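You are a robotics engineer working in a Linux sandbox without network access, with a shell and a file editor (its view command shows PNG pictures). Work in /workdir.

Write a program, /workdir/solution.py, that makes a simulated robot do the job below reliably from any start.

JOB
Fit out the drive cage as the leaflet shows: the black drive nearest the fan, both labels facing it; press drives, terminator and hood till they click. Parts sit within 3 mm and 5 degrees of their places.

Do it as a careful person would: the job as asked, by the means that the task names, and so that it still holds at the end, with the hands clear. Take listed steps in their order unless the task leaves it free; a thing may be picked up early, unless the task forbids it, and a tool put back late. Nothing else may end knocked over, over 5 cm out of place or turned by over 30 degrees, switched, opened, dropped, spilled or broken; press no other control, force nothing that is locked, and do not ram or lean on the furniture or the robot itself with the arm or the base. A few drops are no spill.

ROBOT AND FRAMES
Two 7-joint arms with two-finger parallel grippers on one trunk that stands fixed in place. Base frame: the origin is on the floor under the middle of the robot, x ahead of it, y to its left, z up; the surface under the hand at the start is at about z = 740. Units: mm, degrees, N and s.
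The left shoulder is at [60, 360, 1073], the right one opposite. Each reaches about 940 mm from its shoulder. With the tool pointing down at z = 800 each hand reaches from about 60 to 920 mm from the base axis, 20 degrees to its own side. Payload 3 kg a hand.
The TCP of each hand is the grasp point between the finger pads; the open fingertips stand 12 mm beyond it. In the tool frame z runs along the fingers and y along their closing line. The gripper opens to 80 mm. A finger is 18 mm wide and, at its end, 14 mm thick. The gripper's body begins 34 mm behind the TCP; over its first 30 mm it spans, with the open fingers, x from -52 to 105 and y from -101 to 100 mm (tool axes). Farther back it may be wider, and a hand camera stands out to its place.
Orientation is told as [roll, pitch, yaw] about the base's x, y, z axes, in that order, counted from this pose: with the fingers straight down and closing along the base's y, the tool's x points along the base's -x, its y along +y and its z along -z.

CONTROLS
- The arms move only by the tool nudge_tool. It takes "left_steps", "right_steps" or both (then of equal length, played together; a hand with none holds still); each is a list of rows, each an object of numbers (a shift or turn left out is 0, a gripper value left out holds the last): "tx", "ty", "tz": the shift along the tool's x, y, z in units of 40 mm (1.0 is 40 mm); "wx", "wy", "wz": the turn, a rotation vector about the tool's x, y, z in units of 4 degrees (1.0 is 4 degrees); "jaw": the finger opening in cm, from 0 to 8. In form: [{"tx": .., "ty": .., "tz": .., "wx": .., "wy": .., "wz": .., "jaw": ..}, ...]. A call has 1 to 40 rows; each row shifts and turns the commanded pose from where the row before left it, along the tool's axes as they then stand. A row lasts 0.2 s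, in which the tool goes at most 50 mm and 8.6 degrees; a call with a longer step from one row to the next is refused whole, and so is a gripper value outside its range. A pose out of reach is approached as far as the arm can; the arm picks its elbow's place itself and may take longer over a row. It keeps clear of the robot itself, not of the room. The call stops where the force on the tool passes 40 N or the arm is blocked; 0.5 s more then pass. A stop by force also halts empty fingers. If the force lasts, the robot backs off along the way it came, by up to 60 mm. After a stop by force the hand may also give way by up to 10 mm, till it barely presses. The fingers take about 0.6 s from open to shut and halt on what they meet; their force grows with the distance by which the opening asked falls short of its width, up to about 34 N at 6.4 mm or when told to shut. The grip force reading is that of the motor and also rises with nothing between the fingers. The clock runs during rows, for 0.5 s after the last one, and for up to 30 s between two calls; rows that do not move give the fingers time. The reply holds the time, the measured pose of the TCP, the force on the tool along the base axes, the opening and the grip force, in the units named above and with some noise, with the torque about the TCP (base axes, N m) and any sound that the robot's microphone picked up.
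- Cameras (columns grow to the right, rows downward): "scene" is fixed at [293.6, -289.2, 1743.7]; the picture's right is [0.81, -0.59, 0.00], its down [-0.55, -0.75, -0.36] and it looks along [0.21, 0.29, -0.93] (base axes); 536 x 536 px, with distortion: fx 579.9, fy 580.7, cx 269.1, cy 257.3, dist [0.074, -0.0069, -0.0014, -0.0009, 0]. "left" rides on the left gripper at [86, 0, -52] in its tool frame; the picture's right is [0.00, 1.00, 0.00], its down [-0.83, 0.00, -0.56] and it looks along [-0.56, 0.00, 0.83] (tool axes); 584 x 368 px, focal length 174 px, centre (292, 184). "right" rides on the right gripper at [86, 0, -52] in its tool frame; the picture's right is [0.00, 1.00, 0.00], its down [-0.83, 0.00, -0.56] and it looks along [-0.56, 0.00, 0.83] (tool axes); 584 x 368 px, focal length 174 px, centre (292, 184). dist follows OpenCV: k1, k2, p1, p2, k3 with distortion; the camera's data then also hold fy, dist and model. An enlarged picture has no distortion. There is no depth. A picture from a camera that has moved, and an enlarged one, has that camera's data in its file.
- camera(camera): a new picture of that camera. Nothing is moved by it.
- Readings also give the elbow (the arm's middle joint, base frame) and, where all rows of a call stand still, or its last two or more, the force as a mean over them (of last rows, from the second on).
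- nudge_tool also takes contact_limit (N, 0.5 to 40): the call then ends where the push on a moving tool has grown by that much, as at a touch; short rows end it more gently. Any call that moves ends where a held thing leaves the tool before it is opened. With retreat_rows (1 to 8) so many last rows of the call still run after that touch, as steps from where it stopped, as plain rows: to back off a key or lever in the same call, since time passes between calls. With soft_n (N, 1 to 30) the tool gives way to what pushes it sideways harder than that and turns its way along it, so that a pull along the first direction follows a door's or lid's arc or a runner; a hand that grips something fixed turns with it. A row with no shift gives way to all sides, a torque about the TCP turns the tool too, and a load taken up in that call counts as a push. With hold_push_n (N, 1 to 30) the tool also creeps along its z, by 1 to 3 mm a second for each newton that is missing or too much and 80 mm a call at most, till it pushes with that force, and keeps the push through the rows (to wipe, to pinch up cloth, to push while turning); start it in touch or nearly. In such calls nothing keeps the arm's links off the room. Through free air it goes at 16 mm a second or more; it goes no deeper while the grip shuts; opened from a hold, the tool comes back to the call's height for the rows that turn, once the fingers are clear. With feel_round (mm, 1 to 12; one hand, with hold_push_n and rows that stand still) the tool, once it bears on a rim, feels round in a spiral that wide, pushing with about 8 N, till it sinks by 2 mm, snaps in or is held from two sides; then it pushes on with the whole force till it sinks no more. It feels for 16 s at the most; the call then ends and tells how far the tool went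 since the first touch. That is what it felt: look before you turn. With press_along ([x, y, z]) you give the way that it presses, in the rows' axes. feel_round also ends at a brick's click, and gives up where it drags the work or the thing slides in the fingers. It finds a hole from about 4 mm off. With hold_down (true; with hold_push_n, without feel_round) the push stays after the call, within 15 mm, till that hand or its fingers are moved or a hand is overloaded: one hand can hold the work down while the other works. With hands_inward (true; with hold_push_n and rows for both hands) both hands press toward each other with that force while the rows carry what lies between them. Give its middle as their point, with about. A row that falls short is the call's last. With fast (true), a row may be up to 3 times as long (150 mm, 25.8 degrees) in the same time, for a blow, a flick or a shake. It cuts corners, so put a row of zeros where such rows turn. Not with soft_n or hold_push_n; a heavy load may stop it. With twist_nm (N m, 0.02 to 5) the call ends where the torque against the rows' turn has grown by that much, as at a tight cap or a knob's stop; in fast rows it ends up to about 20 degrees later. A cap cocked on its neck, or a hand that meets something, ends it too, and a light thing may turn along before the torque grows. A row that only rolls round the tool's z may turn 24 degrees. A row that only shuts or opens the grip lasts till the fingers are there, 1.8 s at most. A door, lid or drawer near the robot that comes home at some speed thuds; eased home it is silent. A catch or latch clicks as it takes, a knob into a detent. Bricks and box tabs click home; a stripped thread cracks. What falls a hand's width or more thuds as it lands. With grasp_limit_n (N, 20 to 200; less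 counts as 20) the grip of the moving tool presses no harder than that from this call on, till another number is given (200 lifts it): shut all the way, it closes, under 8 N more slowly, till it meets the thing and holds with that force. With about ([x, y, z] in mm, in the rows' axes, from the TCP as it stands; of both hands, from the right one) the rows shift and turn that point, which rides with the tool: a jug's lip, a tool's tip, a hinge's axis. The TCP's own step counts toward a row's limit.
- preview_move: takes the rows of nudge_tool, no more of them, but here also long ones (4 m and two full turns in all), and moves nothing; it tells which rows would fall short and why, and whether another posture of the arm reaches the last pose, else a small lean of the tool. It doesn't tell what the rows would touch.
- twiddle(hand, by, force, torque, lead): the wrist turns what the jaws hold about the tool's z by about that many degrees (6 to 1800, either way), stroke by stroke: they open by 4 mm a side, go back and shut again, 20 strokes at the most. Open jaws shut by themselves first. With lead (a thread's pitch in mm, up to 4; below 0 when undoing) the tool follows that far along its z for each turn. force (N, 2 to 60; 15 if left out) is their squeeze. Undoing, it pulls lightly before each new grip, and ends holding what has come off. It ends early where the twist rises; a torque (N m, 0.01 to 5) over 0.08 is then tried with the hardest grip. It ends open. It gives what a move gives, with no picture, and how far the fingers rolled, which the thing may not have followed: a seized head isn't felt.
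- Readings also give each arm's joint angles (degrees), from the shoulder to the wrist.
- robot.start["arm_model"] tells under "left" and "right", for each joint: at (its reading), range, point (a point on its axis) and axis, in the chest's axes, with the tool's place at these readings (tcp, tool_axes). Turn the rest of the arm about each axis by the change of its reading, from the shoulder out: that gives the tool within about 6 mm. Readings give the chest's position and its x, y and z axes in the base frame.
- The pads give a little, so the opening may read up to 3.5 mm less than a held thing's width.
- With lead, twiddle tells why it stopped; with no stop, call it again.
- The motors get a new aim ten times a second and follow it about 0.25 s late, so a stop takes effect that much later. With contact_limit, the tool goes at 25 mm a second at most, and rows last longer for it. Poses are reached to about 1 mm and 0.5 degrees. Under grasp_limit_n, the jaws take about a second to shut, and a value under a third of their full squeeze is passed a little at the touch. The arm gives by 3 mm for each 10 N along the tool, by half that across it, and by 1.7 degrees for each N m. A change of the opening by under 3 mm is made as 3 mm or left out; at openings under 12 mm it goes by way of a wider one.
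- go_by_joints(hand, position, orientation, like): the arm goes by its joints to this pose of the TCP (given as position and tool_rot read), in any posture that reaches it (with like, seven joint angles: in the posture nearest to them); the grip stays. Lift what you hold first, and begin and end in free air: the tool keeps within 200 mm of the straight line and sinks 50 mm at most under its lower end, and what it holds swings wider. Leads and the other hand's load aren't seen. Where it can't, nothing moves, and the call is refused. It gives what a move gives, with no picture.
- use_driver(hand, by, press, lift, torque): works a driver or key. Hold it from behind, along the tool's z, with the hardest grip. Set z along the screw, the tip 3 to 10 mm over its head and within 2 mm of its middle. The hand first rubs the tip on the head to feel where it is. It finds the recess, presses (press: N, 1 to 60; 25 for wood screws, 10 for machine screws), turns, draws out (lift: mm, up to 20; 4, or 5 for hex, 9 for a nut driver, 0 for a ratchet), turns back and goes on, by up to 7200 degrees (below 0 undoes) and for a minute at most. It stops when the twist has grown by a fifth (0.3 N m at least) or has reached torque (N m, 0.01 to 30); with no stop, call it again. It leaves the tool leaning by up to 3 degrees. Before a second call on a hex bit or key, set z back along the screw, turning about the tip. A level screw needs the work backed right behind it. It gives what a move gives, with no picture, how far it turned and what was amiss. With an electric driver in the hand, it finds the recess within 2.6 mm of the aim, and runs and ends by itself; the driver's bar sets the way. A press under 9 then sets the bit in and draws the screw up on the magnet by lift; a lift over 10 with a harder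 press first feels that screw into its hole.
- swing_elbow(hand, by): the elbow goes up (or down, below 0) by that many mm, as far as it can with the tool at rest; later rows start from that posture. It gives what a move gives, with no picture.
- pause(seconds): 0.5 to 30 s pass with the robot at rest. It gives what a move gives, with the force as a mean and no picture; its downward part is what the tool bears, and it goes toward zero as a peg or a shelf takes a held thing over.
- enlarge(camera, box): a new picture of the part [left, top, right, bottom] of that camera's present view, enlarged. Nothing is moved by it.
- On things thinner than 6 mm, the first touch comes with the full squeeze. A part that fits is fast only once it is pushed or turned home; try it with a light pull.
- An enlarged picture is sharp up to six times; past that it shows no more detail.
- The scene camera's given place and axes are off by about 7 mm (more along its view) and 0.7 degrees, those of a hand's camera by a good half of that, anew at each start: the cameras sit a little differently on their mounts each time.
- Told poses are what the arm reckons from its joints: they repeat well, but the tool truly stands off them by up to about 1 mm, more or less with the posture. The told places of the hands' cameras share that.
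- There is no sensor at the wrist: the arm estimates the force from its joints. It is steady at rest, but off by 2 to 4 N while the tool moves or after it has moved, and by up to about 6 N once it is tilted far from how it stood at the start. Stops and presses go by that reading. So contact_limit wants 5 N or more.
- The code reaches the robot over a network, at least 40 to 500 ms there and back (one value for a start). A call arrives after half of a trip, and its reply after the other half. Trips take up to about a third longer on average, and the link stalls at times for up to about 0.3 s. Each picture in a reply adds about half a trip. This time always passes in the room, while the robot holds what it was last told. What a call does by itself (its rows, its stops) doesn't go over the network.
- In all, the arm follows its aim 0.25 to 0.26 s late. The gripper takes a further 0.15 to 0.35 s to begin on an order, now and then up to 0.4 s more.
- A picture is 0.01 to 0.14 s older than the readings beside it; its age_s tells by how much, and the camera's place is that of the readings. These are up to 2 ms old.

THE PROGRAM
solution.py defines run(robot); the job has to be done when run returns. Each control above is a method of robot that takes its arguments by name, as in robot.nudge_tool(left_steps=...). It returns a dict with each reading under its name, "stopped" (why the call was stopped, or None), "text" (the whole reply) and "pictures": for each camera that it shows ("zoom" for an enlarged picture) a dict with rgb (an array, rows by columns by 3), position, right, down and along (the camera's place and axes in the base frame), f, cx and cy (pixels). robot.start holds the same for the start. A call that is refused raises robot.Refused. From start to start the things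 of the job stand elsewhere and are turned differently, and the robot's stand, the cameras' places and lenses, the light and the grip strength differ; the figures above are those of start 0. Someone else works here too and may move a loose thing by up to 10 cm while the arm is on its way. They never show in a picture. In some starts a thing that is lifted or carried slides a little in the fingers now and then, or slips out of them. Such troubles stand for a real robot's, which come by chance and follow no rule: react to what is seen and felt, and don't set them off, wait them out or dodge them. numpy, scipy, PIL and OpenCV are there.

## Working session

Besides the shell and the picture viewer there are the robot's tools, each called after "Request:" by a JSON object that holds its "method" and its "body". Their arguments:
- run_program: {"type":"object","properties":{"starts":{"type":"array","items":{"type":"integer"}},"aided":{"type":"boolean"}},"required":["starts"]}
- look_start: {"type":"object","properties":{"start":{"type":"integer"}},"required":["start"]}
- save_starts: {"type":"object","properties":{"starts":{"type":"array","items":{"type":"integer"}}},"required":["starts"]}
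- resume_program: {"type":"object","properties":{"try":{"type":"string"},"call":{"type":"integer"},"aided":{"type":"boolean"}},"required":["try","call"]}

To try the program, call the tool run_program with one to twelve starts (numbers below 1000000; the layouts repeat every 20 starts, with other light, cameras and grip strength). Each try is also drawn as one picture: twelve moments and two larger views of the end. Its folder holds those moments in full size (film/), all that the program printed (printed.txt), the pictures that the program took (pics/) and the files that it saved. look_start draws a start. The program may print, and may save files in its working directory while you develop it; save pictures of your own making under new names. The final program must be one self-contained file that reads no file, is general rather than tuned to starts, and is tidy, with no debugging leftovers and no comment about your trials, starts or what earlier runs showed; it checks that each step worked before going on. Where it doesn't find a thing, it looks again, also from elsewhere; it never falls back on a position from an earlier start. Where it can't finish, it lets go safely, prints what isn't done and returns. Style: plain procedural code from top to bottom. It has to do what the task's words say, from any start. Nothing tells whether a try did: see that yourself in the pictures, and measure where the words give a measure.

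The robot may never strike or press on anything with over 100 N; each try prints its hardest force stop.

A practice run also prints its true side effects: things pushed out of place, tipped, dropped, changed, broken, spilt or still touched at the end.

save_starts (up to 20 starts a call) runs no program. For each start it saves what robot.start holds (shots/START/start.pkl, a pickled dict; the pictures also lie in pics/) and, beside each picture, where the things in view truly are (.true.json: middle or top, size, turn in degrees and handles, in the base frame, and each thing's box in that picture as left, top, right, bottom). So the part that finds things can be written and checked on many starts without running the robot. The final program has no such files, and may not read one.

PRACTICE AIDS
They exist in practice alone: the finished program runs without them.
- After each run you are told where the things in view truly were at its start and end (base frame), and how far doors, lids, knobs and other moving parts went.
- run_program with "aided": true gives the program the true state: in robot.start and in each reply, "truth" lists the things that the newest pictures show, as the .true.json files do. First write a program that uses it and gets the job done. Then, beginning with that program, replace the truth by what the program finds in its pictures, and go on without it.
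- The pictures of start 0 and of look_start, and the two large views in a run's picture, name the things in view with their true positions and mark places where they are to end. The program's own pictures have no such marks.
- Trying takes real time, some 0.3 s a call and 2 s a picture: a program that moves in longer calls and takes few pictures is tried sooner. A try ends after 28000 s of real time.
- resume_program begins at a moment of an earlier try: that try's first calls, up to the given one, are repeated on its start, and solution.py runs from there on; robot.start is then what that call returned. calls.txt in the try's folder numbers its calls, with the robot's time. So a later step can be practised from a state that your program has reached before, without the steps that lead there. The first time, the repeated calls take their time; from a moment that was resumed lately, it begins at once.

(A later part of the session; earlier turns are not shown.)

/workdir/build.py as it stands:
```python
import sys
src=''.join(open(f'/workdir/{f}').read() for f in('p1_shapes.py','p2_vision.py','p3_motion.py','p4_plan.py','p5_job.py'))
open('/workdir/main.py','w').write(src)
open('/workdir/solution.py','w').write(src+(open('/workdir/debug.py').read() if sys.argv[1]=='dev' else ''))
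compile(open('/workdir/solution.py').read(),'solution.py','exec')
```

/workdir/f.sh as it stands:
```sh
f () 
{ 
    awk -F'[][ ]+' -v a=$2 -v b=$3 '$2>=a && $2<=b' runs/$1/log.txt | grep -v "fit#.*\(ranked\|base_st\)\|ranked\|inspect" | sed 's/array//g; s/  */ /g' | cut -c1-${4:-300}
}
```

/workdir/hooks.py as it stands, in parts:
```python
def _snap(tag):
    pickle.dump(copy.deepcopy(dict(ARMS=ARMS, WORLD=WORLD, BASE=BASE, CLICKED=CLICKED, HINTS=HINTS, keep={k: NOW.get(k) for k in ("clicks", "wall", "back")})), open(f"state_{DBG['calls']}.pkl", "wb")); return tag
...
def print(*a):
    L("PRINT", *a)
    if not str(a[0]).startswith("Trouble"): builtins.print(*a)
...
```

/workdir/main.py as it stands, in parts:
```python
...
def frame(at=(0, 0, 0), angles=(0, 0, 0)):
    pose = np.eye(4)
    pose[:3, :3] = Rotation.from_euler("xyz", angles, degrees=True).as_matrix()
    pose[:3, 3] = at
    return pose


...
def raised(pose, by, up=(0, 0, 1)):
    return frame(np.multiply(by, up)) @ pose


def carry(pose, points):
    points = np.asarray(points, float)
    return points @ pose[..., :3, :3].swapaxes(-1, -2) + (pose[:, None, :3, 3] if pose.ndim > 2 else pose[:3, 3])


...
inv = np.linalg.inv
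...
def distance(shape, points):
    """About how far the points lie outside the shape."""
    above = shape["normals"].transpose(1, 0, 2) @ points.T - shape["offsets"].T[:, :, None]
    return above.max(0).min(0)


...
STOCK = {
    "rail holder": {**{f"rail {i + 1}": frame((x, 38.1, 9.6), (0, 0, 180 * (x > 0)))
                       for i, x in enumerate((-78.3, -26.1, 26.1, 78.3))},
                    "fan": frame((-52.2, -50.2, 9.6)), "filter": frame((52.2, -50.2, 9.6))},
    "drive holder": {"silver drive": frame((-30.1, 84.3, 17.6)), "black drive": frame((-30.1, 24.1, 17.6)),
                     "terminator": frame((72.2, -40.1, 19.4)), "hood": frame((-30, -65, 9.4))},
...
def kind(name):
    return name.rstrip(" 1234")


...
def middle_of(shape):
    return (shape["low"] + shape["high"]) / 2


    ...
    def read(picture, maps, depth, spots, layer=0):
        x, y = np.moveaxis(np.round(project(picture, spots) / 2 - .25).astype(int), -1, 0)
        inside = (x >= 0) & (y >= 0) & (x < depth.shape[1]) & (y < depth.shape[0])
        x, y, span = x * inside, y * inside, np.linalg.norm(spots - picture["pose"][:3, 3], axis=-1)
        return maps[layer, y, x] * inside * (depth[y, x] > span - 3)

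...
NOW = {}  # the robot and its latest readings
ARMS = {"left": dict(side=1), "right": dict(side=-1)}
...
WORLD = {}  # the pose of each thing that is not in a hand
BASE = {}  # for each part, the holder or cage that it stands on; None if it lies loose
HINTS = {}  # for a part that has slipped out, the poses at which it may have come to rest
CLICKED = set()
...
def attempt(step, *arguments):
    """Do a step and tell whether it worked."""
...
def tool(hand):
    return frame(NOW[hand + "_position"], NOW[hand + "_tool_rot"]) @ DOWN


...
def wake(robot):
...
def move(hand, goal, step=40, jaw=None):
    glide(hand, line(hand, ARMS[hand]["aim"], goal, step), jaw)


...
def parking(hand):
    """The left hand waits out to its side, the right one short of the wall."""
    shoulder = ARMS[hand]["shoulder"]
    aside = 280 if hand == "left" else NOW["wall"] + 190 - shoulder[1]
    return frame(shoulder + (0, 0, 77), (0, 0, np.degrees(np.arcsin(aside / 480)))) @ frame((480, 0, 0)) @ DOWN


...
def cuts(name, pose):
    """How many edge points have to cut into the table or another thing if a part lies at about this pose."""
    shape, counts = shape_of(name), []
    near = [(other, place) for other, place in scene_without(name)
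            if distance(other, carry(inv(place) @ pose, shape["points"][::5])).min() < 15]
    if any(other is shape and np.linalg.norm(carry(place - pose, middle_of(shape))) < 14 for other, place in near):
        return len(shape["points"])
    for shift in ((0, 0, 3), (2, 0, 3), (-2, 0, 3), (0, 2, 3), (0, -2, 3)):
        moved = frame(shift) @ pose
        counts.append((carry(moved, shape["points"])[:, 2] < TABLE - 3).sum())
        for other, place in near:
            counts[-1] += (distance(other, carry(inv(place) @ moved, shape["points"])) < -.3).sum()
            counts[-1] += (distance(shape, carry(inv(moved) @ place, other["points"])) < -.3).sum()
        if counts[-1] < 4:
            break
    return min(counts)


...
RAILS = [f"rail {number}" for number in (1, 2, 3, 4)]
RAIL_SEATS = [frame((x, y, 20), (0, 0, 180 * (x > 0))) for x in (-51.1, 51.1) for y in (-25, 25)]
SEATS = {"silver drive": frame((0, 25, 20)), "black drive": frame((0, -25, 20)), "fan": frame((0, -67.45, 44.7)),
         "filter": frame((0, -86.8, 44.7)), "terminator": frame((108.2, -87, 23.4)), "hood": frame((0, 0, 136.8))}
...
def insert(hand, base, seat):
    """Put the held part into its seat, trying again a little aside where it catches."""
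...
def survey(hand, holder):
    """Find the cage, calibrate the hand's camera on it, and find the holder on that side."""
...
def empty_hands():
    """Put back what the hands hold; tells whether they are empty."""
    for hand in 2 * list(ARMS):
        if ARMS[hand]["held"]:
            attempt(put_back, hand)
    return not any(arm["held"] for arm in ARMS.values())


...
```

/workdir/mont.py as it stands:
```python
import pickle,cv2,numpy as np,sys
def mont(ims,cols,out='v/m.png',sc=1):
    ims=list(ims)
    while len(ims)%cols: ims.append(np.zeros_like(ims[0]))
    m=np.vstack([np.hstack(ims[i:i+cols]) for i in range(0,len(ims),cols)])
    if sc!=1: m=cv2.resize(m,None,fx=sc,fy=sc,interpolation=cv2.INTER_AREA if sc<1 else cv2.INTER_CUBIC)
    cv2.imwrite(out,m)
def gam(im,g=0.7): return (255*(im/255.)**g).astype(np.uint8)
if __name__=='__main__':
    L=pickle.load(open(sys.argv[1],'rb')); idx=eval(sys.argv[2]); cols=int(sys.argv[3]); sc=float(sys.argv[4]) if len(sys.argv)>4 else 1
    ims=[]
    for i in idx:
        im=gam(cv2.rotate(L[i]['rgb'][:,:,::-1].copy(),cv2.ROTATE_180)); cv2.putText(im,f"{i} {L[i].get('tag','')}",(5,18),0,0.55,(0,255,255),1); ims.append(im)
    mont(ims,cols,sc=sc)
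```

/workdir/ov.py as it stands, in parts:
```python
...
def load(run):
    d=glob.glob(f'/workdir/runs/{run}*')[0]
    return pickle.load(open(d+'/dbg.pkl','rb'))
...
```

View /workdir/runs/053_start264/film.png

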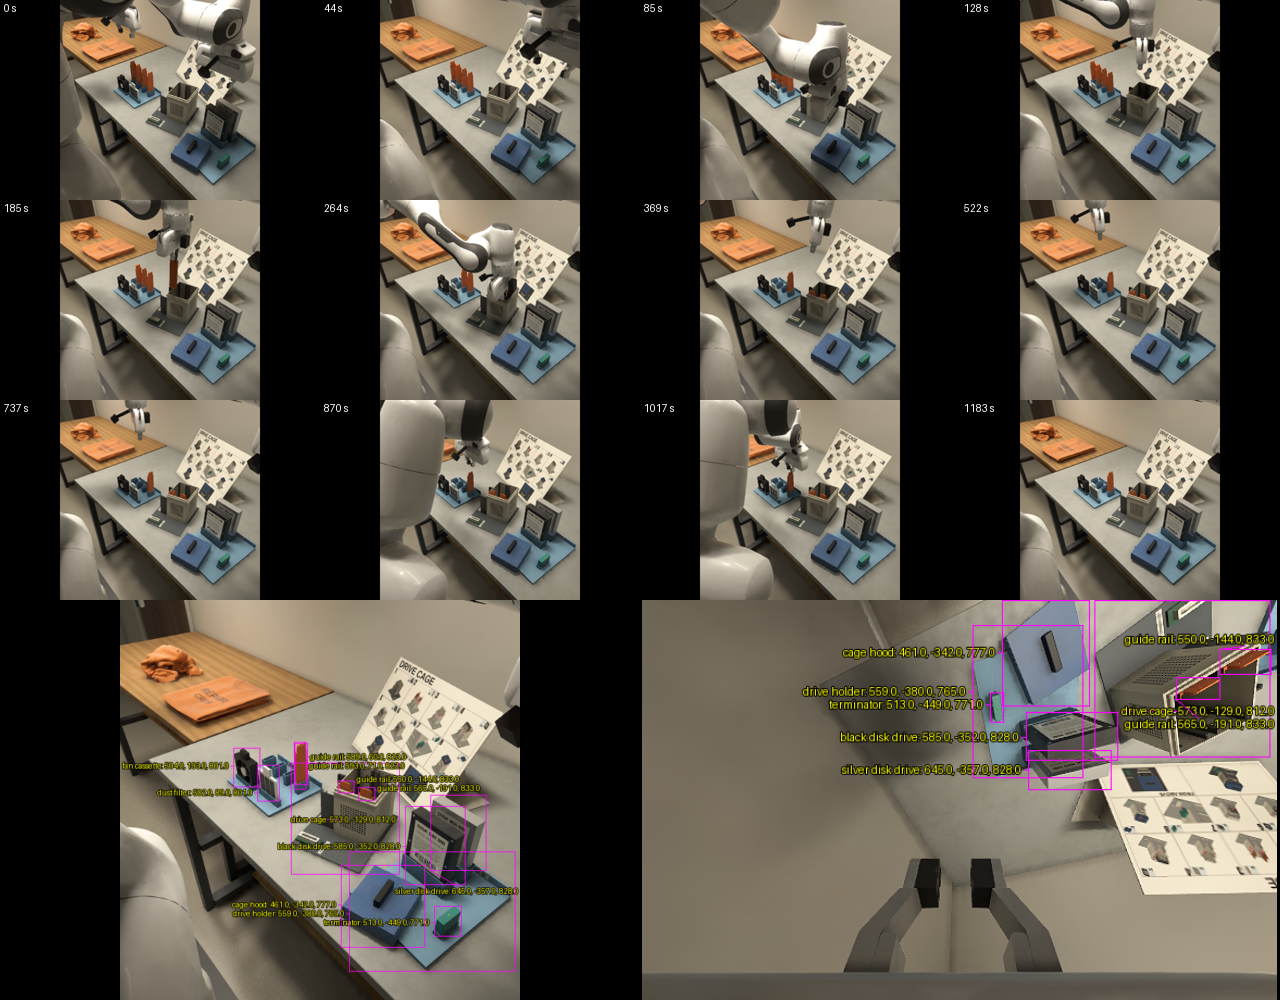

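```bash
cd /workdir && cat sp.py; sed -n 135,215p runs/053_start264/calls.txt | cut -c1-150; ls runs/053_start264/pics | grep png | sed -n 40,70p | tr '\n' ' '
```

```text
"""sp.py run call_from call_to cols scale: pictures taken between two calls (by log order)"""
from ov import *
import re
D=load(sys.argv[1]);a,b=int(sys.argv[2]),int(sys.argv[3])
d=glob.glob(f'/workdir/runs/{sys.argv[1]}*')[0]
C=[l.split() for l in open(d+'/calls.txt')];C=[int(c[0]) for c in C if c[-1] in('camera','enlarge')]
N=[i+1 for i,c in enumerate(C) if a<c<=b];print(N)
ims=[draw(pic(D,n),[],float(sys.argv[5]),f'pic{n} call{C[n-1]}') for n in N]
mont(ims,int(sys.argv[4]))
135 289.5 s enlarge
136 291.3 s nudge_tool
137 292.4 s nudge_tool
138 293.6 s nudge_tool
139 296.9 s nudge_tool
140 298.4 s nudge_tool
141 299.8 s nudge_tool
142 304.7 s nudge_tool
143 307.7 s nudge_tool
144 312.5 s nudge_tool
145 314.1 s go_by_joints
146 315.2 s go_by_joints
147 319.9 s nudge_tool
148 320.3 s enlarge
149 325.0 s nudge_tool
150 325.4 s enlarge
151 330.5 s nudge_tool
152 331.0 s enlarge
153 342.8 s nudge_tool
154 343.2 s enlarge
155 347.6 s nudge_tool
156 349.3 s go_by_joints
157 349.7 s enlarge
158 351.1 s go_by_joints
159 356.6 s nudge_tool
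160 357.1 s enlarge
161 364.4 s nudge_tool
162 364.9 s enlarge
163 368.6 s nudge_tool
164 370.7 s go_by_joints
165 371.1 s enlarge
166 372.5 s go_by_joints
167 375.0 s nudge_tool
168 376.2 s go_by_joints
169 376.7 s enlarge
170 391.2 s go_by_joints
171 395.9 s nudge_tool
172 400.9 s nudge_tool
173 402.4 s go_by_joints
174 402.9 s enlarge
175 403.6 s enlarge
176 408.9 s nudge_tool
177 410.6 s go_by_joints
178 415.1 s nudge_tool
179 416.6 s go_by_joints
180 417.1 s enlarge
181 419.9 s go_by_joints
182 422.3 s nudge_tool
183 423.4 s go_by_joints
184 423.9 s enlarge
185 425.2 s go_by_joints
186 429.3 s nudge_tool
187 431.4 s go_by_joints
188 431.8 s enlarge
189 433.2 s go_by_joints
190 438.7 s nudge_tool
191 439.1 s enlarge
192 448.3 s nudge_tool
193 449.7 s go_by_joints
194 454.6 s nudge_tool
195 456.2 s go_by_joints
196 456.6 s enlarge
197 458.5 s nudge_tool
198 459.6 s nudge_tool
199 460.7 s nudge_tool
200 463.1 s nudge_tool
201 464.7 s nudge_tool
202 469.7 s nudge_tool
203 471.4 s go_by_joints
204 472.6 s go_by_joints
205 477.1 s nudge_tool
206 477.6 s enlarge
207 482.2 s nudge_tool
208 482.6 s enlarge
209 487.8 s nudge_tool
210 488.2 s enlarge
211 499.1 s nudge_tool
212 499.5 s enlarge
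213 503.3 s nudge_tool
214 503.7 s enlarge
215 506.6 s nudge_tool
131_zoom.png 142_zoom.png 149_zoom.png 158_zoom.png 165_zoom.png 166_zoom.png 181_zoom.png 183_zoom.png 186_zoom.png 188_zoom.png 192_zoom.png 195_zoom.png 197_zoom.png 201_zoom.png 205_zoom.png 211_zoom.png 212_zoom.png 218_zoom.png 222_zoom.png 226_zoom.png 230_zoom.png 235_zoom.png 246_zoom.png 248_zoom.png 251_zoom.png 253_zoom.png 255_zoom.png 257_zoom.png 260_zoom.png 262_zoom.png 264_zoom.png 
```

```bash
cd /workdir && python3 - <<'E'
import cv2,numpy as np
ims=[]
for n in (165,166,181,183,186,188,192,195,197,201,205,211):
    im=cv2.imread(f'runs/053_start264/pics/{n}_zoom.png'); im=cv2.resize(im,None,fx=.75,fy=.75,interpolation=cv2.INTER_AREA)
    cv2.putText(im,str(n),(5,20),0,.6,(0,255,255),2); ims.append(im)
h,w=ims[0].shape[:2]; ims=[cv2.resize(i,(w,h)) for i in ims]
cv2.imwrite('v/m.png',np.vstack([np.hstack(ims[i:i+3]) for i in range(0,12,3)]))
E
```

```text
(no output)
```

View /workdir/v/m.png

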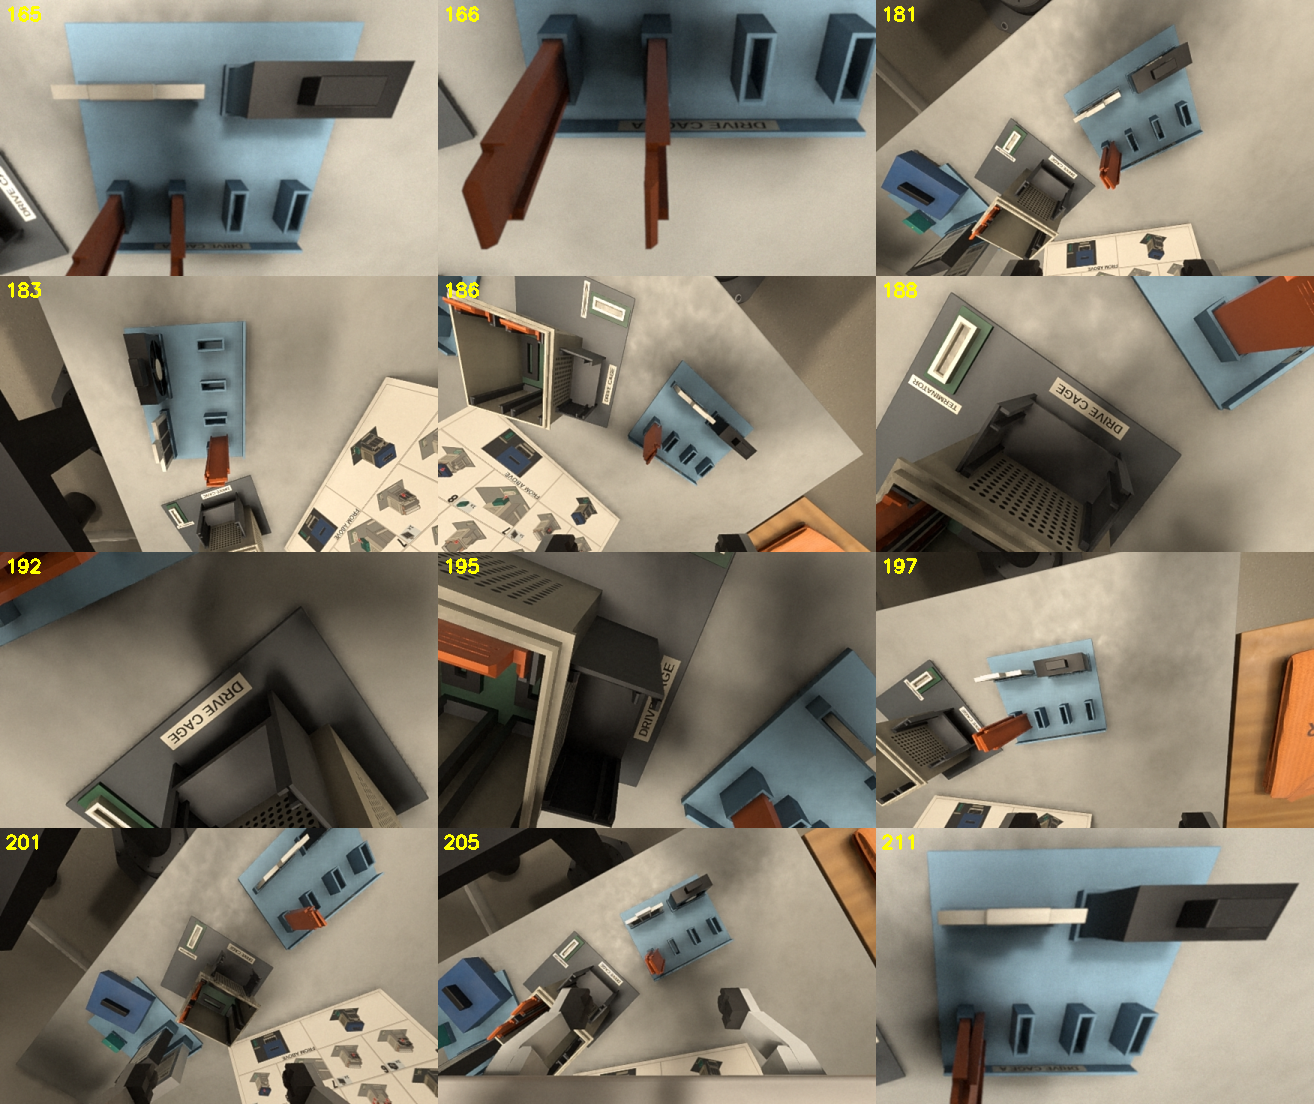

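Request:
{"method": "save_starts", "body": {"starts": [264]}}

```text
shots/264: start.pkl, pics/000_scene.true.json, pics/000_right.true.json, pics/000_left.true.json
```

```bash
cd /workdir && sed -n 80,140p hooks.py; cat ov.py | head -40
```

```text
    def attempt(step, *a):
        if _attempt(step, *a): return True
        if step is not install: return False
        DBG["fails"][a[0]] = DBG["fails"].get(a[0], 0) + 1
        if DBG["fails"][a[0]] >= 5: L("GIVEUP", a[0]); return True
        return False
_trace("jaws", None, lambda r, h, o: (o, r))
"""ov.py run fit-indices cols [scale]: overlay of logged fits"""
import pickle,sys,glob
from main import *
from mont import mont,gam
def load(run):
    d=glob.glob(f'/workdir/runs/{run}*')[0]
    return pickle.load(open(d+'/dbg.pkl','rb'))
def pic(D,n):
    p=D['pics'][n];shot=dict(rgb=cv2.imdecode(p['rgb'],1),f=p['f'],cx=p['centre'][0]+.5,cy=p['centre'][1]+.5)
    return dict(prepare(shot,p['pose'],[(solid(hand_blocks(max(p['width'],0),2)),p['tool'])]),n=n,clarity=p.get('clarity',1))
def scene(F): return [(SHAPES[n],p) for n,p in F['scene']]
def draw(pic,items,sc=1.5,text=''):
    im=cv2.resize(gam(pic['rgb'][:,:,::-1].copy()),None,fx=sc,fy=sc,interpolation=cv2.INTER_CUBIC)
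    for shape,pose,scn in items:
        pts,px,n,step,w=edges_in(pic,shape,pose,scn)
        if not len(px): continue
        pl,st=matches(pic,px,n,step,5);ok=(st*np.exp(-.5*(pl/1.2)**2)).max(1)
        for p,o,ww in zip(px,ok,w):
            q=((p+.5)*sc-.5)
            cv2.circle(im,(int(q[0]*16),int(q[1]*16)),int(5+12*ww),(0,255,0) if o>.4 else (255,0,255),-1,cv2.LINE_AA,4)
    im=cv2.rotate(im,cv2.ROTATE_180);cv2.putText(im,text,(5,18),0,0.55,(0,255,255),1);return im
if __name__=='__main__':
    D=load(sys.argv[1]);ims=[];sc=float(sys.argv[4]) if len(sys.argv)>4 else 1.5
    for g in eval(sys.argv[2]):
        if isinstance(g,str): ims.append(draw(pic(D,int(g)),[],sc,'pic'+g));continue
        Fs=[D['fits'][i] for i in np.atleast_1d(g)]
        for n in Fs[0]['pics']:
            ims.append(draw(pic(D,n),[(SHAPES[F['name']],F['pose'],scene(F)) for F in Fs if F['name']!='set'],sc,f"{g} pic{n} "+' '.join(f"{F['name']} {F['share']:.2f}" for F in Fs)))
    mont(ims,int(sys.argv[3]))
```

```bash
cd /workdir && cat >> hooks.py <<'E'
def rebuild(start, placed, lost):
    """resume a final-build try: survey anew, with `placed` parts in the cage and `lost` ones last seen at a pose"""
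    import types
    wake(types.SimpleNamespace(start=pickle.load(open(f"/workdir/shots/{start}/start.pkl", "rb"))))
    NOW.update(robot.start, robot=robot)
    for h in ARMS: ARMS[h]["aim"] = tool(h)
    keep = copy.deepcopy(STOCK)
    for s in STOCK.values():
        for n in (*placed, *lost): s.pop(n, None)
    for h, a in ARMS.items(): move(h, raised(a["aim"], max(parking(h)[2, 3] - a["aim"][2, 3], 0)), jaw=80)
    for h, holder in (("right", "drive holder"), ("left", "rail holder")): survey(h, holder)
    STOCK.update(keep)
    for n, seat in placed.items(): WORLD[n], BASE[n] = WORLD["cage"] @ seat, "cage"
    for holder, s in STOCK.items():
        for n in lost:
            if n in s: WORLD[n], BASE[n], HINTS[n] = WORLD[holder] @ s[n], None, [lost[n], WORLD["cage"] @ SEATS.get(n, RAIL_SEATS[0])]
    _snap("rebuilt"); L("REBUILT at", DBG["calls"])
def carry_on(seats, limit=6):
    troubles = dict.fromkeys(seats, 0); to_do = list(seats)
    while empty_hands() and to_do and max(troubles.values()) < limit:
        name = min((name for name in to_do if kind(name) == kind(to_do[0])), key=lambda name: troubles[name] // 2)
        if attempt(install, name, seats[name]): to_do.remove(name)
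        else: troubles[name] += 1
    for hand in ARMS: attempt(park, hand)
    print("left", to_do)
E
python3 - <<'E'
import sys; sys.path.insert(0,'/workdir')
from main import *
# which rail seats are taken in 264
cage=frame((573,-129,740),(0,0,-163))@frame((-25,32,0))
for s in RAIL_SEATS: print((cage@s)[:3,3].round())
E
python3 - <<'E'
import re
s=open('/workdir/p4_plan.py').read()
old="""    if any(other is shape and np.linalg.norm(carry(place - pose, middle_of(shape))) < 14 for other, place in near):
"""
new="""    middle = carry(pose, [middle_of(shape)])
    if any(other is shape and distance(other, carry(inv(place), middle)) < 3 for other, place in near):
"""
assert old in s
open('/workdir/p4_plan.py','w').write(s.replace(old,new))
E
```

```text
[ 648. -113.  760.]
[ 662. -161.  760.]
[ 550. -143.  760.]
[ 565. -191.  760.]
```

```bash
cd /workdir && cat > RESUME <<'E'
rebuild(264, {"rail 1": RAIL_SEATS[2], "rail 2": RAIL_SEATS[3]}, {"rail 3": frame((592, 75, 740), (0, 0, -91))})
carry_on({"rail 3": RAIL_SEATS[0], "rail 4": RAIL_SEATS[1]}, 4)
E
python3 build.py dev
```

```text
(no output)
```

Request:
{"method": "resume_program", "body": {"try": "053_start264", "call": 143, "aided": true}}

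```text
start 264: the program ran to its end; ended at 973 s after 265 calls; force stops 0; side effects: none; picture: runs/055_start264/film.png
truly, at the start (base frame, mm): drive cage middle [573.0, -129.0, 812.0], turned -163.0 degrees; guide rail middle [592.0, 217.0, 823.0], turned 89.0 degrees; guide rail middle [591.0, 165.0, 823.0], turned 89.0 degrees; guide rail middle [590.0, 113.0, 823.0], turned -91.0 degrees; guide rail middle [589.0, 61.0, 823.0], turned -91.0 degrees; fan cassette middle [504.0, 193.0, 801.0], turned -91.0 degrees; dust filter middle [502.0, 89.0, 801.0], turned -91.0 degrees; silver disk drive middle [645.0, -357.0, 828.0], turned -95.0 degrees; black disk drive middle [585.0, -352.0, 828.0], turned -95.0 degrees; terminator middle [513.0, -449.0, 771.0], turned -95.0 degrees; cage hood middle [461.0, -342.0, 777.0], turned 13.0 degrees; drive holder middle [559.0, -380.0, 765.0], turned -95.0 degrees; rail holder middle [553.0, 140.0, 762.0], turned -91.0 degrees; drive cage leaflet middle [900.0, -74.0, 873.0], turned -109.0 degrees
truly, at the end (base frame, mm): drive cage middle [573.0, -129.0, 812.0], turned -163.0 degrees; guide rail middle [550.0, -144.0, 833.0], turned -163.0 degrees; guide rail middle [565.0, -191.0, 833.0], turned -162.0 degrees; guide rail middle [649.0, -113.0, 833.0], turned 17.0 degrees; guide rail middle [664.0, -161.0, 833.0], turned 18.0 degrees; fan cassette middle [504.0, 193.0, 801.0], turned -91.0 degrees; dust filter middle [502.0, 89.0, 801.0], turned -91.0 degrees; silver disk drive middle [645.0, -357.0, 828.0], turned -95.0 degrees; black disk drive middle [585.0, -352.0, 828.0], turned -95.0 degrees; terminator middle [513.0, -449.0, 771.0], turned -95.0 degrees; cage hood middle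 [461.0, -342.0, 777.0], turned 13.0 degrees; drive holder middle [559.0, -380.0, 765.0], turned -95.0 degrees
left []
real s 733 pics 65 clicks 0
```

```bash
cd /workdir && . ./f.sh; awk -F'[][ ]+' '$2>=60' runs/055_start264/log.txt | grep -v "fit#\|bear\|jaws\|TOUCH\|way_up" | sed 's/array//g; s/  */ /g' | cut -c1-260 | head -70
```

```text
[ 60 428] best_match -> ('set', 6, ([552.93, 139.83, 738.22, -0.03, 0.14, -90.87]), 0.62)
[ 63 433] REBUILT at 63
[ 63 433] install =========== rail 3
[ 63 433] seek rail 3
[ 65 435] ranked -> (11, [(0.36, 'err [ 0.78 -1.45 -6.21] tilt 7/5 at [594. 7'), (0.13, 'err [-38.98 91.25 -2.57] tilt 0/5 at [554.'), (0.11, 'err [-40.83 46.89 -2.94] tilt 5/5 at [552.'), (0.11, 'err [-42.03 -41.56 -6.02] tilt 3/2 at [547.')])
[ 69 446] ranked -> (24, [(0.5, 'err [-0.18 -1.26 -3.28] tilt 7/5 at [593. 7'), (0.25, 'err [ 37.71 94.19 -91.42] tilt 89/0 at [588'), (0.13, 'err [ 2.09 101.89 -16.16] tilt 3/0 at [552.'), (0.1, 'err [-38.93 -97.7 -3.01] tilt 3/2 at [550.')])
[ 77 471] ranked -> (3, [(0.58, 'err [-0.3 -0.9 -0.13] tilt 5/5 at [593. 7'), (0.28, 'err [-1.09 -5.74 0.02] tilt 6/5 at [592. 6'), (0.17, 'err [-1.7 -2.5 3.84] tilt 7/5 at [591. 6')])
[ 77 471] ranked -> (6, [(0.58, 'err [-0.3 -0.9 -0.12] tilt 5/5 at [593. 7'), (0.38, 'err [-0.38 -0.59 -3.15] tilt 175/5 at [593. '), (0.28, 'err [-1.16 -5.73 0.05] tilt 6/5 at [592. 6'), (0.22, 'err [-1.12 -5.58 0.29] tilt 174/5 at [592. ')])
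[ 77 471] inspect -> True
[ 77 471] seek -> err [-0.3 -0.9 -0.12] tilt 5/5 at [593. 70. 823.] zrow [0.09 0. 1. ]
[ 77 471] next_leg -> ('', 'left', 'cost', 6.1, 'w', 33, 'skew', ([0. , 0. , 0.71]), 'lean', [1, 4], 'to', 'rail holder', ([ 26.1, 38.1, 9.6, 0. , 0. , 180. ]), 'tool on part', ([ 9.99, 0. , 115.69, 0. , -3.84, 180. ]))
[ 92 511] pick -> ('left', 'w', 32.8, 'F', [0.3, -0.3, -0.9], ([ 7.56, 0. , 114.26, 0. , -3.94, 180. ]), 'sag', 6, [1, 26, 27, 112, -18, 46, -50])
[ 94 514] measure -> err [-0.56 0.03 0.3 ] tilt 0/0 at [ 590. 112. 1001.] zrow [-0.01 -0. 1. ]
[ 99 527] measure -> err [-0.02 -0.35 0.48] tilt 0/0 at [590. 114. 866.] zrow [-0. 0. 1.]
[100 529] align -> (([-0.06, 0.29, 44.76, -0.09, 0.06, -0.01]), 'sag', 4, [-3, 20, 28, 121, -8, 40, -62])
[101 534] sink -> 0.3
[101 534] insert -> [-0.21 -0.04 0.35 -0.09 -0.04 -0.01]
[104 539] next_leg -> ('', 'right', 'cost', 0.0, 'w', 4, 'skew', ([0., 0., 0.]), 'lean', [0, 0], 'to', 'cage', ([-51.1, -25. , 20. , 0. , 0. , 0. ]), 'tool on part', ([ -2., 0., 141., 0., -0., -90.]))
[119 571] pick -> ('right', 'w', 3.4, 'F', [1.0, 1.2, -0.4], ([ -2. , 0.1 , 140.57, 0. , -0.12, -90. ]), 'sag', 1, [34, 36, 9, 86, -6, 57, 47])
[120 575] nudge right 23 F [0.1, 1.0, 0.6] w 0.0 z 1068.3 !!stopped in row 16 (right hand): the held thing left the tool; the commanded pose is now the measured one {'heard': 'thud'}
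[120 575] TROUBLE in insert the rail 3 slipped out of the fingers
[120 575] TROUBLE in install the rail 3 slipped out of the fingers
[120 575] PRINT Trouble: the rail 3 slipped out of the fingers.
[120 575] install =========== rail 3
[120 575] seek rail 3
[126 588] ranked -> (11, [(0.19, 'err [ 40.8 -68.95 -19.29] tilt 10/2 at [630'), (0.15, 'err [ 52.82 -64.49 67.42] tilt 6/93 at [ 73'), (0.12, 'err [-27.35 -72.1 -5. ] tilt 2/2 at [562.'), (0.11, 'err [ 25.58 -51.39 68.3 ] tilt 3/93 at [ 70')])
[134 605] ranked -> (24, [(0.8, 'err [-1. 0.31 -2.75] tilt 94/93 at [680. '), (0.74, 'err [-0.04 -0.39 -0.03] tilt 92/93 at [681. '), (0.69, 'err [-1.16 0.6 -2.5 ] tilt 86/93 at [680. '), (0.68, 'err [-1.2 0.54 -2.55] tilt 86/93 at [680. ')])
[145 635] ranked -> (3, [(0.56, 'err [-2.02 -1.18 -3.5 ] tilt 93/93 at [679. '), (0.52, 'err [-2.73 -1.64 -4. ] tilt 86/93 at [678. '), (0.39, 'err [-11.87 13.57 2.01] tilt 88/93 at [66')])
[145 635] ranked -> (6, [(0.71, 'err [-0.45 -0.4 0.61] tilt 93/93 at [681. '), (0.58, 'err [-0.58 -0.43 0.25] tilt 86/93 at [680. '), (0.53, 'err [-1.98 -1.16 -3.57] tilt 93/93 at [679. '), (0.46, 'err [-2.22 -1.25 -3.48] tilt 86/93 at [679. ')])
[145 635] inspect -> True
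[145 635] seek -> err [-0.45 -0.4 0.61] tilt 93/93 at [681. -58. 750.] zrow [ 0.98 0.17 -0.05]
[145 635] next_leg -> ('', 'right', 'cost', 7.3, 'w', 33, 'skew', ([ 0., -0., 0.]), 'lean', [10, 4], 'to', None, ([ 394.42, 326.28, 744. , -154.17, -90. , 0. ]), 'tool on part', ([ 8.11, 0. , -2.01, 180. , 86.03, 180. ]))
[159 707] pick -> ('right', 'w', 32.2, 'F', [0.0, -1.4, -2.2], ([ 6.43, 0. , 0.64, 180. , 85.7 , 180. ]), 'sag', 1, [27, 48, 7, 85, -9, 57, -91])
[161 712] measure -> err [-0.23 0.5 -0.05] tilt 91/90 at [460. 360. 933.] zrow [ 1. -0.01 -0.01]
[166 728] lower -> (np.float64(3.0), [0.4, 1.2, 2.2])
[169 734] seek rail 3
[176 752] ranked -> (9, [(0.77, 'err [-0.95 -0.1 -0.75] tilt 89/90 at [460. '), (0.17, 'err [-58.75 65.39 -0.63] tilt 7/2 at [530.'), (0.15, 'err [-47.84 124.28 74.28] tilt 2/90 at [413'), (0.1, 'err [ 9.06 -119.09 75.39] tilt 3/90 at [')])
[185 772] ranked -> (3, [(0.84, 'err [-0.77 -0.56 -0.39] tilt 90/90 at [460. '), (0.84, 'err [-0.77 -0.56 -0.38] tilt 90/90 at [460. '), (0.34, 'err [-17.05 -8.81 -2.21] tilt 90/90 at [44')])
[185 772] ranked -> (6, [(0.84, 'err [-0.77 -0.55 -0.38] tilt 90/90 at [460. '), (0.71, 'err [-0.83 -0.62 -0.63] tilt 90/90 at [460. '), (0.64, 'err [-1.09 -0.71 -0.44] tilt 90/90 at [460. '), (0.61, 'err [-0.99 -0.67 -0.54] tilt 90/90 at [460. ')])
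[185 772] inspect -> True
[185 772] seek -> err [-0.77 -0.55 -0.38] tilt 90/90 at [460. 354. 744.] zrow [1. 0. 0.]
[185 772] next_leg -> ('', 'left', 'cost', 13.2, 'w', 33, 'skew', ([ 0., -0., 0.]), 'lean', [30, 60], 'to', 'rail holder', ([-78.3, 38.1, 9.6, 0. , 0. , 180. ]), 'tool on part', ([ 13.27, 0. , 75.35, 0. , -59.85, 180. ]))
[197 812] pick -> ('left', 'w', 32.2, 'F', [1.2, -0.7, 0.0], ([ 13.2 , 0. , 76.37, 0. , -60. , 180. ]), 'sag', 0, [3, 21, -6, 135, 17, 54, 9])
[199 820] measure -> err [-0.42 -0.7 -0.17] tilt 0/0 at [ 593. 218. 1002.] zrow [-0. 0. 1.]
[203 832] measure -> err [-0.67 -1.2 0.14] tilt 0/0 at [592. 219. 866.] zrow [0. 0. 1.]
[204 834] align -> (([ 0.28, 0.25, 44.61, -0.07, 0.08, -0.17]), 'sag', 7, [22, 29, -26, 122, 79, 76, -147])
[205 839] sink -> -0.4
[205 839] insert -> [-0.1 -0.07 -0.39 -0.07 0.08 -0.17]
[208 844] next_leg -> ('', 'left', 'cost', 0.9, 'w', 4, 'skew', ([-0., -0., -0.]), 'lean', [10, 10], 'to', 'cage', ([-51.1, -25. , 20. , 0. , 0. , 0. ]), 'tool on part', ([ -2. , 0. , 142.38, 0. , -10. , 90. ]))
[221 872] pick -> ('left', 'w', 3.4, 'F', [0.1, -0.4, 0.3], ([ -2. , -0.19, 141.98, 0. , -10.06, 90. ]), 'sag', 0, [5, 16, 10, 117, 0, 57, -166])
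[223 877] measure -> err [-0.39 -0.46 -0.22] tilt 0/0 at [ 648. -114. 1001.] zrow [-0.01 -0. 1. ]
[229 887] measure -> err [ 0.2 -0.25 0.15] tilt 0/0 at [ 648. -113. 964.] zrow [-0. 0. 1.]
[232 891] align -> (([ -0.3 , -0.07, 131.72, 0.21, 0.07, 0.5 ]), 'sag', 0, [34, 36, 5, 75, 3, 61, -36])
[233 900] sink -> 0.0
[233 900] insert -> [0.05 0.19 0.01 0.21 0.07 0.5 ]
[237 905] seated -> True
[237 905] install =========== rail 4
[237 905] next_leg -> ('', 'right', 'cost', 0.0, 'w', 4, 'skew', ([0., 0., 0.]), 'lean', [0, 0], 'to', 'cage', ([-51.1, 25. , 20. , 0. , 0. , 0. ]), 'tool on part', ([ -2., 0., 141., 0., -0., -90.]))
[248 934] pick -> ('right', 'w', 3.4, 'F', [0.7, -0.3, -1.1], ([ -2. , -0.07, 141.4 , 0. , 0.03, -90. ]), 'sag', 1, [32, 30, 8, 97, -4, 53, 43])
[250 939] measure -> err [-1.09 1.8 -0.21] tilt 0/0 at [ 662. -160. 1002.] zrow [-0. -0. 1.]
[256 949] measure -> err [-1.29 1.3 0.47] tilt 0/0 at [ 662. -159. 964.] zrow [-0.01 -0. 1. ]
[259 953] align -> (([ 0.46, 0.04, 130.89, -0.05, 0.21, 0.49]), 'sag', 0, [6, 17, 14, 102, -5, 61, -86])
[260 962] sink -> -0.8
[260 962] insert -> [-0.24 0.01 -0.81 -0.05 0.21 0.39]
[264 967] seated -> True
[265 973] PRINT left []
[265 973] end real 733 clicks 0 MB 259
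[265 973] PRINT real s 733 pics 65 clicks 0
```

```bash
cd /workdir && python3 - <<'E'
import glob,os,re,collections
C=collections.Counter();n=0;rows=[]
for d in sorted(glob.glob('runs/0*_start*')):
    r=int(d[5:8])
    if r<30: continue
    log=open(d+'/log.txt').read() if os.path.exists(d+'/log.txt') else None
    pr=open(d+'/printed.txt').read() if os.path.exists(d+'/printed.txt') else ''
    if log and ('DROPS' in log or 'restore' in log or 'REBUILT' in log): continue
    txt='\n'.join(l for l in log.split('\n') if 'PRINT' in l) if log else pr
    if 'fitted out' not in txt and 'Not done' not in txt: continue
    n+=1
    sl=re.findall(r'the ([a-z ]+?)(?: \d)? slipped',txt)
    C.update(sl)
    if 'Not done' in txt: rows.append((d,sl,re.findall('Not done.*',txt)[0][:60]))
    elif any('drive' in s for s in sl): rows.append((d,sl,'ok'))
print(n,C)
for r in rows: print(r)
E
```

```text
101 Counter({'rail': 19, 'terminator': 7, 'hood': 5, 'fan': 5, 'filter': 3, 'black drive': 1})
('runs/038_start220', ['black drive'], 'Not done: black drive, fan, filter, terminator, hood.')
('runs/049_start239', ['filter'], 'Not done: filter, terminator, hood.')
('runs/050_start261', ['terminator', 'terminator'], 'Not done: terminator, hood.')
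('runs/053_start264', ['rail'], 'Not done: rail 3, rail 4, silver drive, black drive, fan, fi')
```

```bash
cd /workdir && grep -v "fit#\|bear\|jaws\|TOUCH\|way_up" runs/038_start220/log.txt | sed 's/array//g; s/  */ /g' | grep -A26 "== black" | cut -c1-230 | head -44
```

```text
grep: runs/038_start220/log.txt: No such file or directory
```

View /workdir/runs/038_start220/film.png

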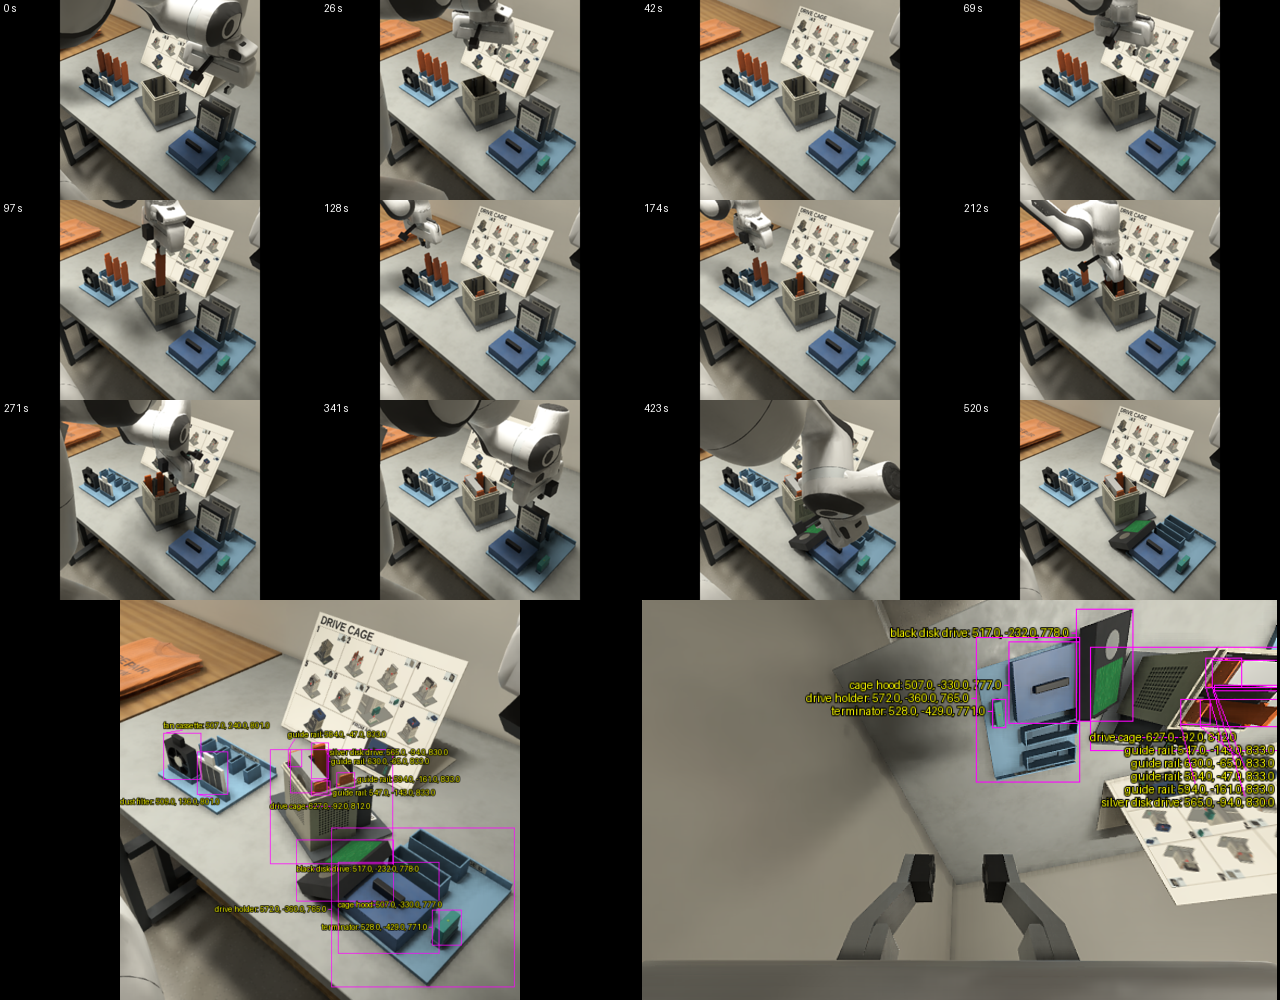

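Request:
{"method": "save_starts", "body": {"starts": [220]}}

```text
shots/220: start.pkl, pics/000_scene.true.json, pics/000_right.true.json, pics/000_left.true.json
```

```bash
cd /workdir && cat runs/038_start220/printed.txt; awk '$2>335 && $2<400' runs/038_start220/calls.txt; ls -d runs/*start220
```

```text
Trouble: the black drive slipped out of the fingers.
Trouble: the right hand met something on its way down.
Trouble: the right arm did not arrive (stopped in row 1 (right hand): the arm was blocked; the commanded pose is now the measured one).
Not done: black drive, fan, filter, terminator, hood.
191 340.6 s nudge_tool
192 340.6 s enlarge
193 340.8 s enlarge
194 342.2 s nudge_tool
195 345.1 s nudge_tool
196 346.3 s nudge_tool
197 347.3 s nudge_tool
198 351.9 s nudge_tool
199 355.6 s nudge_tool
200 357.8 s nudge_tool
201 357.9 s enlarge
202 362.5 s nudge_tool
203 362.5 s enlarge
204 367.2 s nudge_tool
205 367.3 s enlarge
206 380.1 s nudge_tool
207 380.2 s enlarge
208 384.1 s nudge_tool
209 384.1 s enlarge
210 389.4 s nudge_tool
211 390.8 s go_by_joints
212 390.9 s enlarge
runs/038_start220
runs/039_start220
runs/040_start220
runs/041_start220
runs/042_start220
runs/043_start220
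```

```bash
cd /workdir && for r in 041 042 043; do echo == $r; grep -v "fit#\|bear\|jaws\|TOUCH\|way_up\|ranked\|measure" runs/${r}_start220/log.txt | sed 's/array//g; s/  */ /g' | cut -c1-150 | tail -7; done
```

```text
== 041
[ 0 0] end real 46 clicks None MB 164
[ 0 0] PRINT real s 46 pics 0 clicks None
== 042
[ 0 0] end real 47 clicks None MB 164
[ 0 0] PRINT real s 47 pics 0 clicks None
== 043
[ 20 31] calibrate -> (([-0.1 , 2.59, -1.6 , 0.06, 0.16, -0.2 ]), ([ 587.81, -104.31, 740. , 0. , 0. , 69.07]))
[ 20 31] take_stock drive holder
[ 20 31] discover drive holder
[ 23 36] best_match -> ('set', 6, ([ 570.64, -359.44, 740.6 , -0.32, 0.6 , -92.94]), 0.71)
[ 35 55] pick -> ('right', 'w', 25.8, 'F', [0.4, 0.3, -4.9], ([ 0.19, -0. , 141.16, 0. , 0.02, 180. ]), 'sag', 0, [4, 8, -1, 128, 0, 43, -84])
[ 68 98] end real 94 clicks 0 MB 222
[ 68 98] PRINT real s 94 pics 13 clicks 0
```

```bash
cd /workdir && cat > RESUME <<'E'
rebuild(220, {**dict(zip(RAILS, RAIL_SEATS)), "silver drive": SEATS["silver drive"]}, {"black drive": frame((580, -270, 747), (0, 0, -90))})
CLICKED.add("silver drive")
carry_on({"black drive": SEATS["black drive"]}, 4)
E
python3 build.py dev
```

```text
(no output)
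```

Request:
{"method": "resume_program", "body": {"try": "038_start220", "call": 200, "aided": true}}

```text
start 220: the program ran to its end; ended at 980 s after 293 calls; force stops 0; side effects: none; picture: runs/057_start220/film.png
truly, at the start (base frame, mm): drive cage middle [627.0, -92.0, 812.0], turned 69.0 degrees; guide rail middle [594.0, 268.0, 823.0], turned 91.0 degrees; guide rail middle [595.0, 216.0, 823.0], turned 91.0 degrees; guide rail middle [596.0, 164.0, 823.0], turned -89.0 degrees; guide rail middle [597.0, 112.0, 823.0], turned -89.0 degrees; fan cassette middle [507.0, 240.0, 801.0], turned -89.0 degrees; dust filter middle [509.0, 136.0, 801.0], turned -89.0 degrees; silver disk drive middle [658.0, -334.0, 828.0], turned -93.0 degrees; black disk drive middle [598.0, -331.0, 828.0], turned -93.0 degrees; terminator middle [528.0, -429.0, 771.0], turned -93.0 degrees; cage hood middle [508.0, -326.0, 777.0], turned -93.0 degrees; drive holder middle [572.0, -359.0, 765.0], turned -93.0 degrees; rail holder middle [558.0, 189.0, 762.0], turned -89.0 degrees
truly, at the end (base frame, mm): drive cage middle [627.0, -92.0, 812.0], turned 69.0 degrees; guide rail middle [547.0, -143.0, 833.0], turned -111.0 degrees; guide rail middle [630.0, -65.0, 833.0], turned 69.0 degrees; guide rail middle [584.0, -47.0, 833.0], turned 69.0 degrees; guide rail middle [594.0, -161.0, 833.0], turned -111.0 degrees; fan cassette middle [507.0, 240.0, 801.0], turned -89.0 degrees; dust filter middle [509.0, 136.0, 801.0], turned -89.0 degrees; silver disk drive middle [565.0, -94.0, 830.0], turned 69.0 degrees; black disk drive middle [641.0, -579.0, 791.0], turned 23.0 degrees; terminator middle [528.0, -429.0, 771.0], turned -93.0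 degrees; cage hood middle [503.0, -336.0, 777.0], turned -95.0 degrees; drive holder middle [572.0, -360.0, 765.0], turned -93.0 degrees
left ['black drive']
real s 948 pics 85 clicks 0
```

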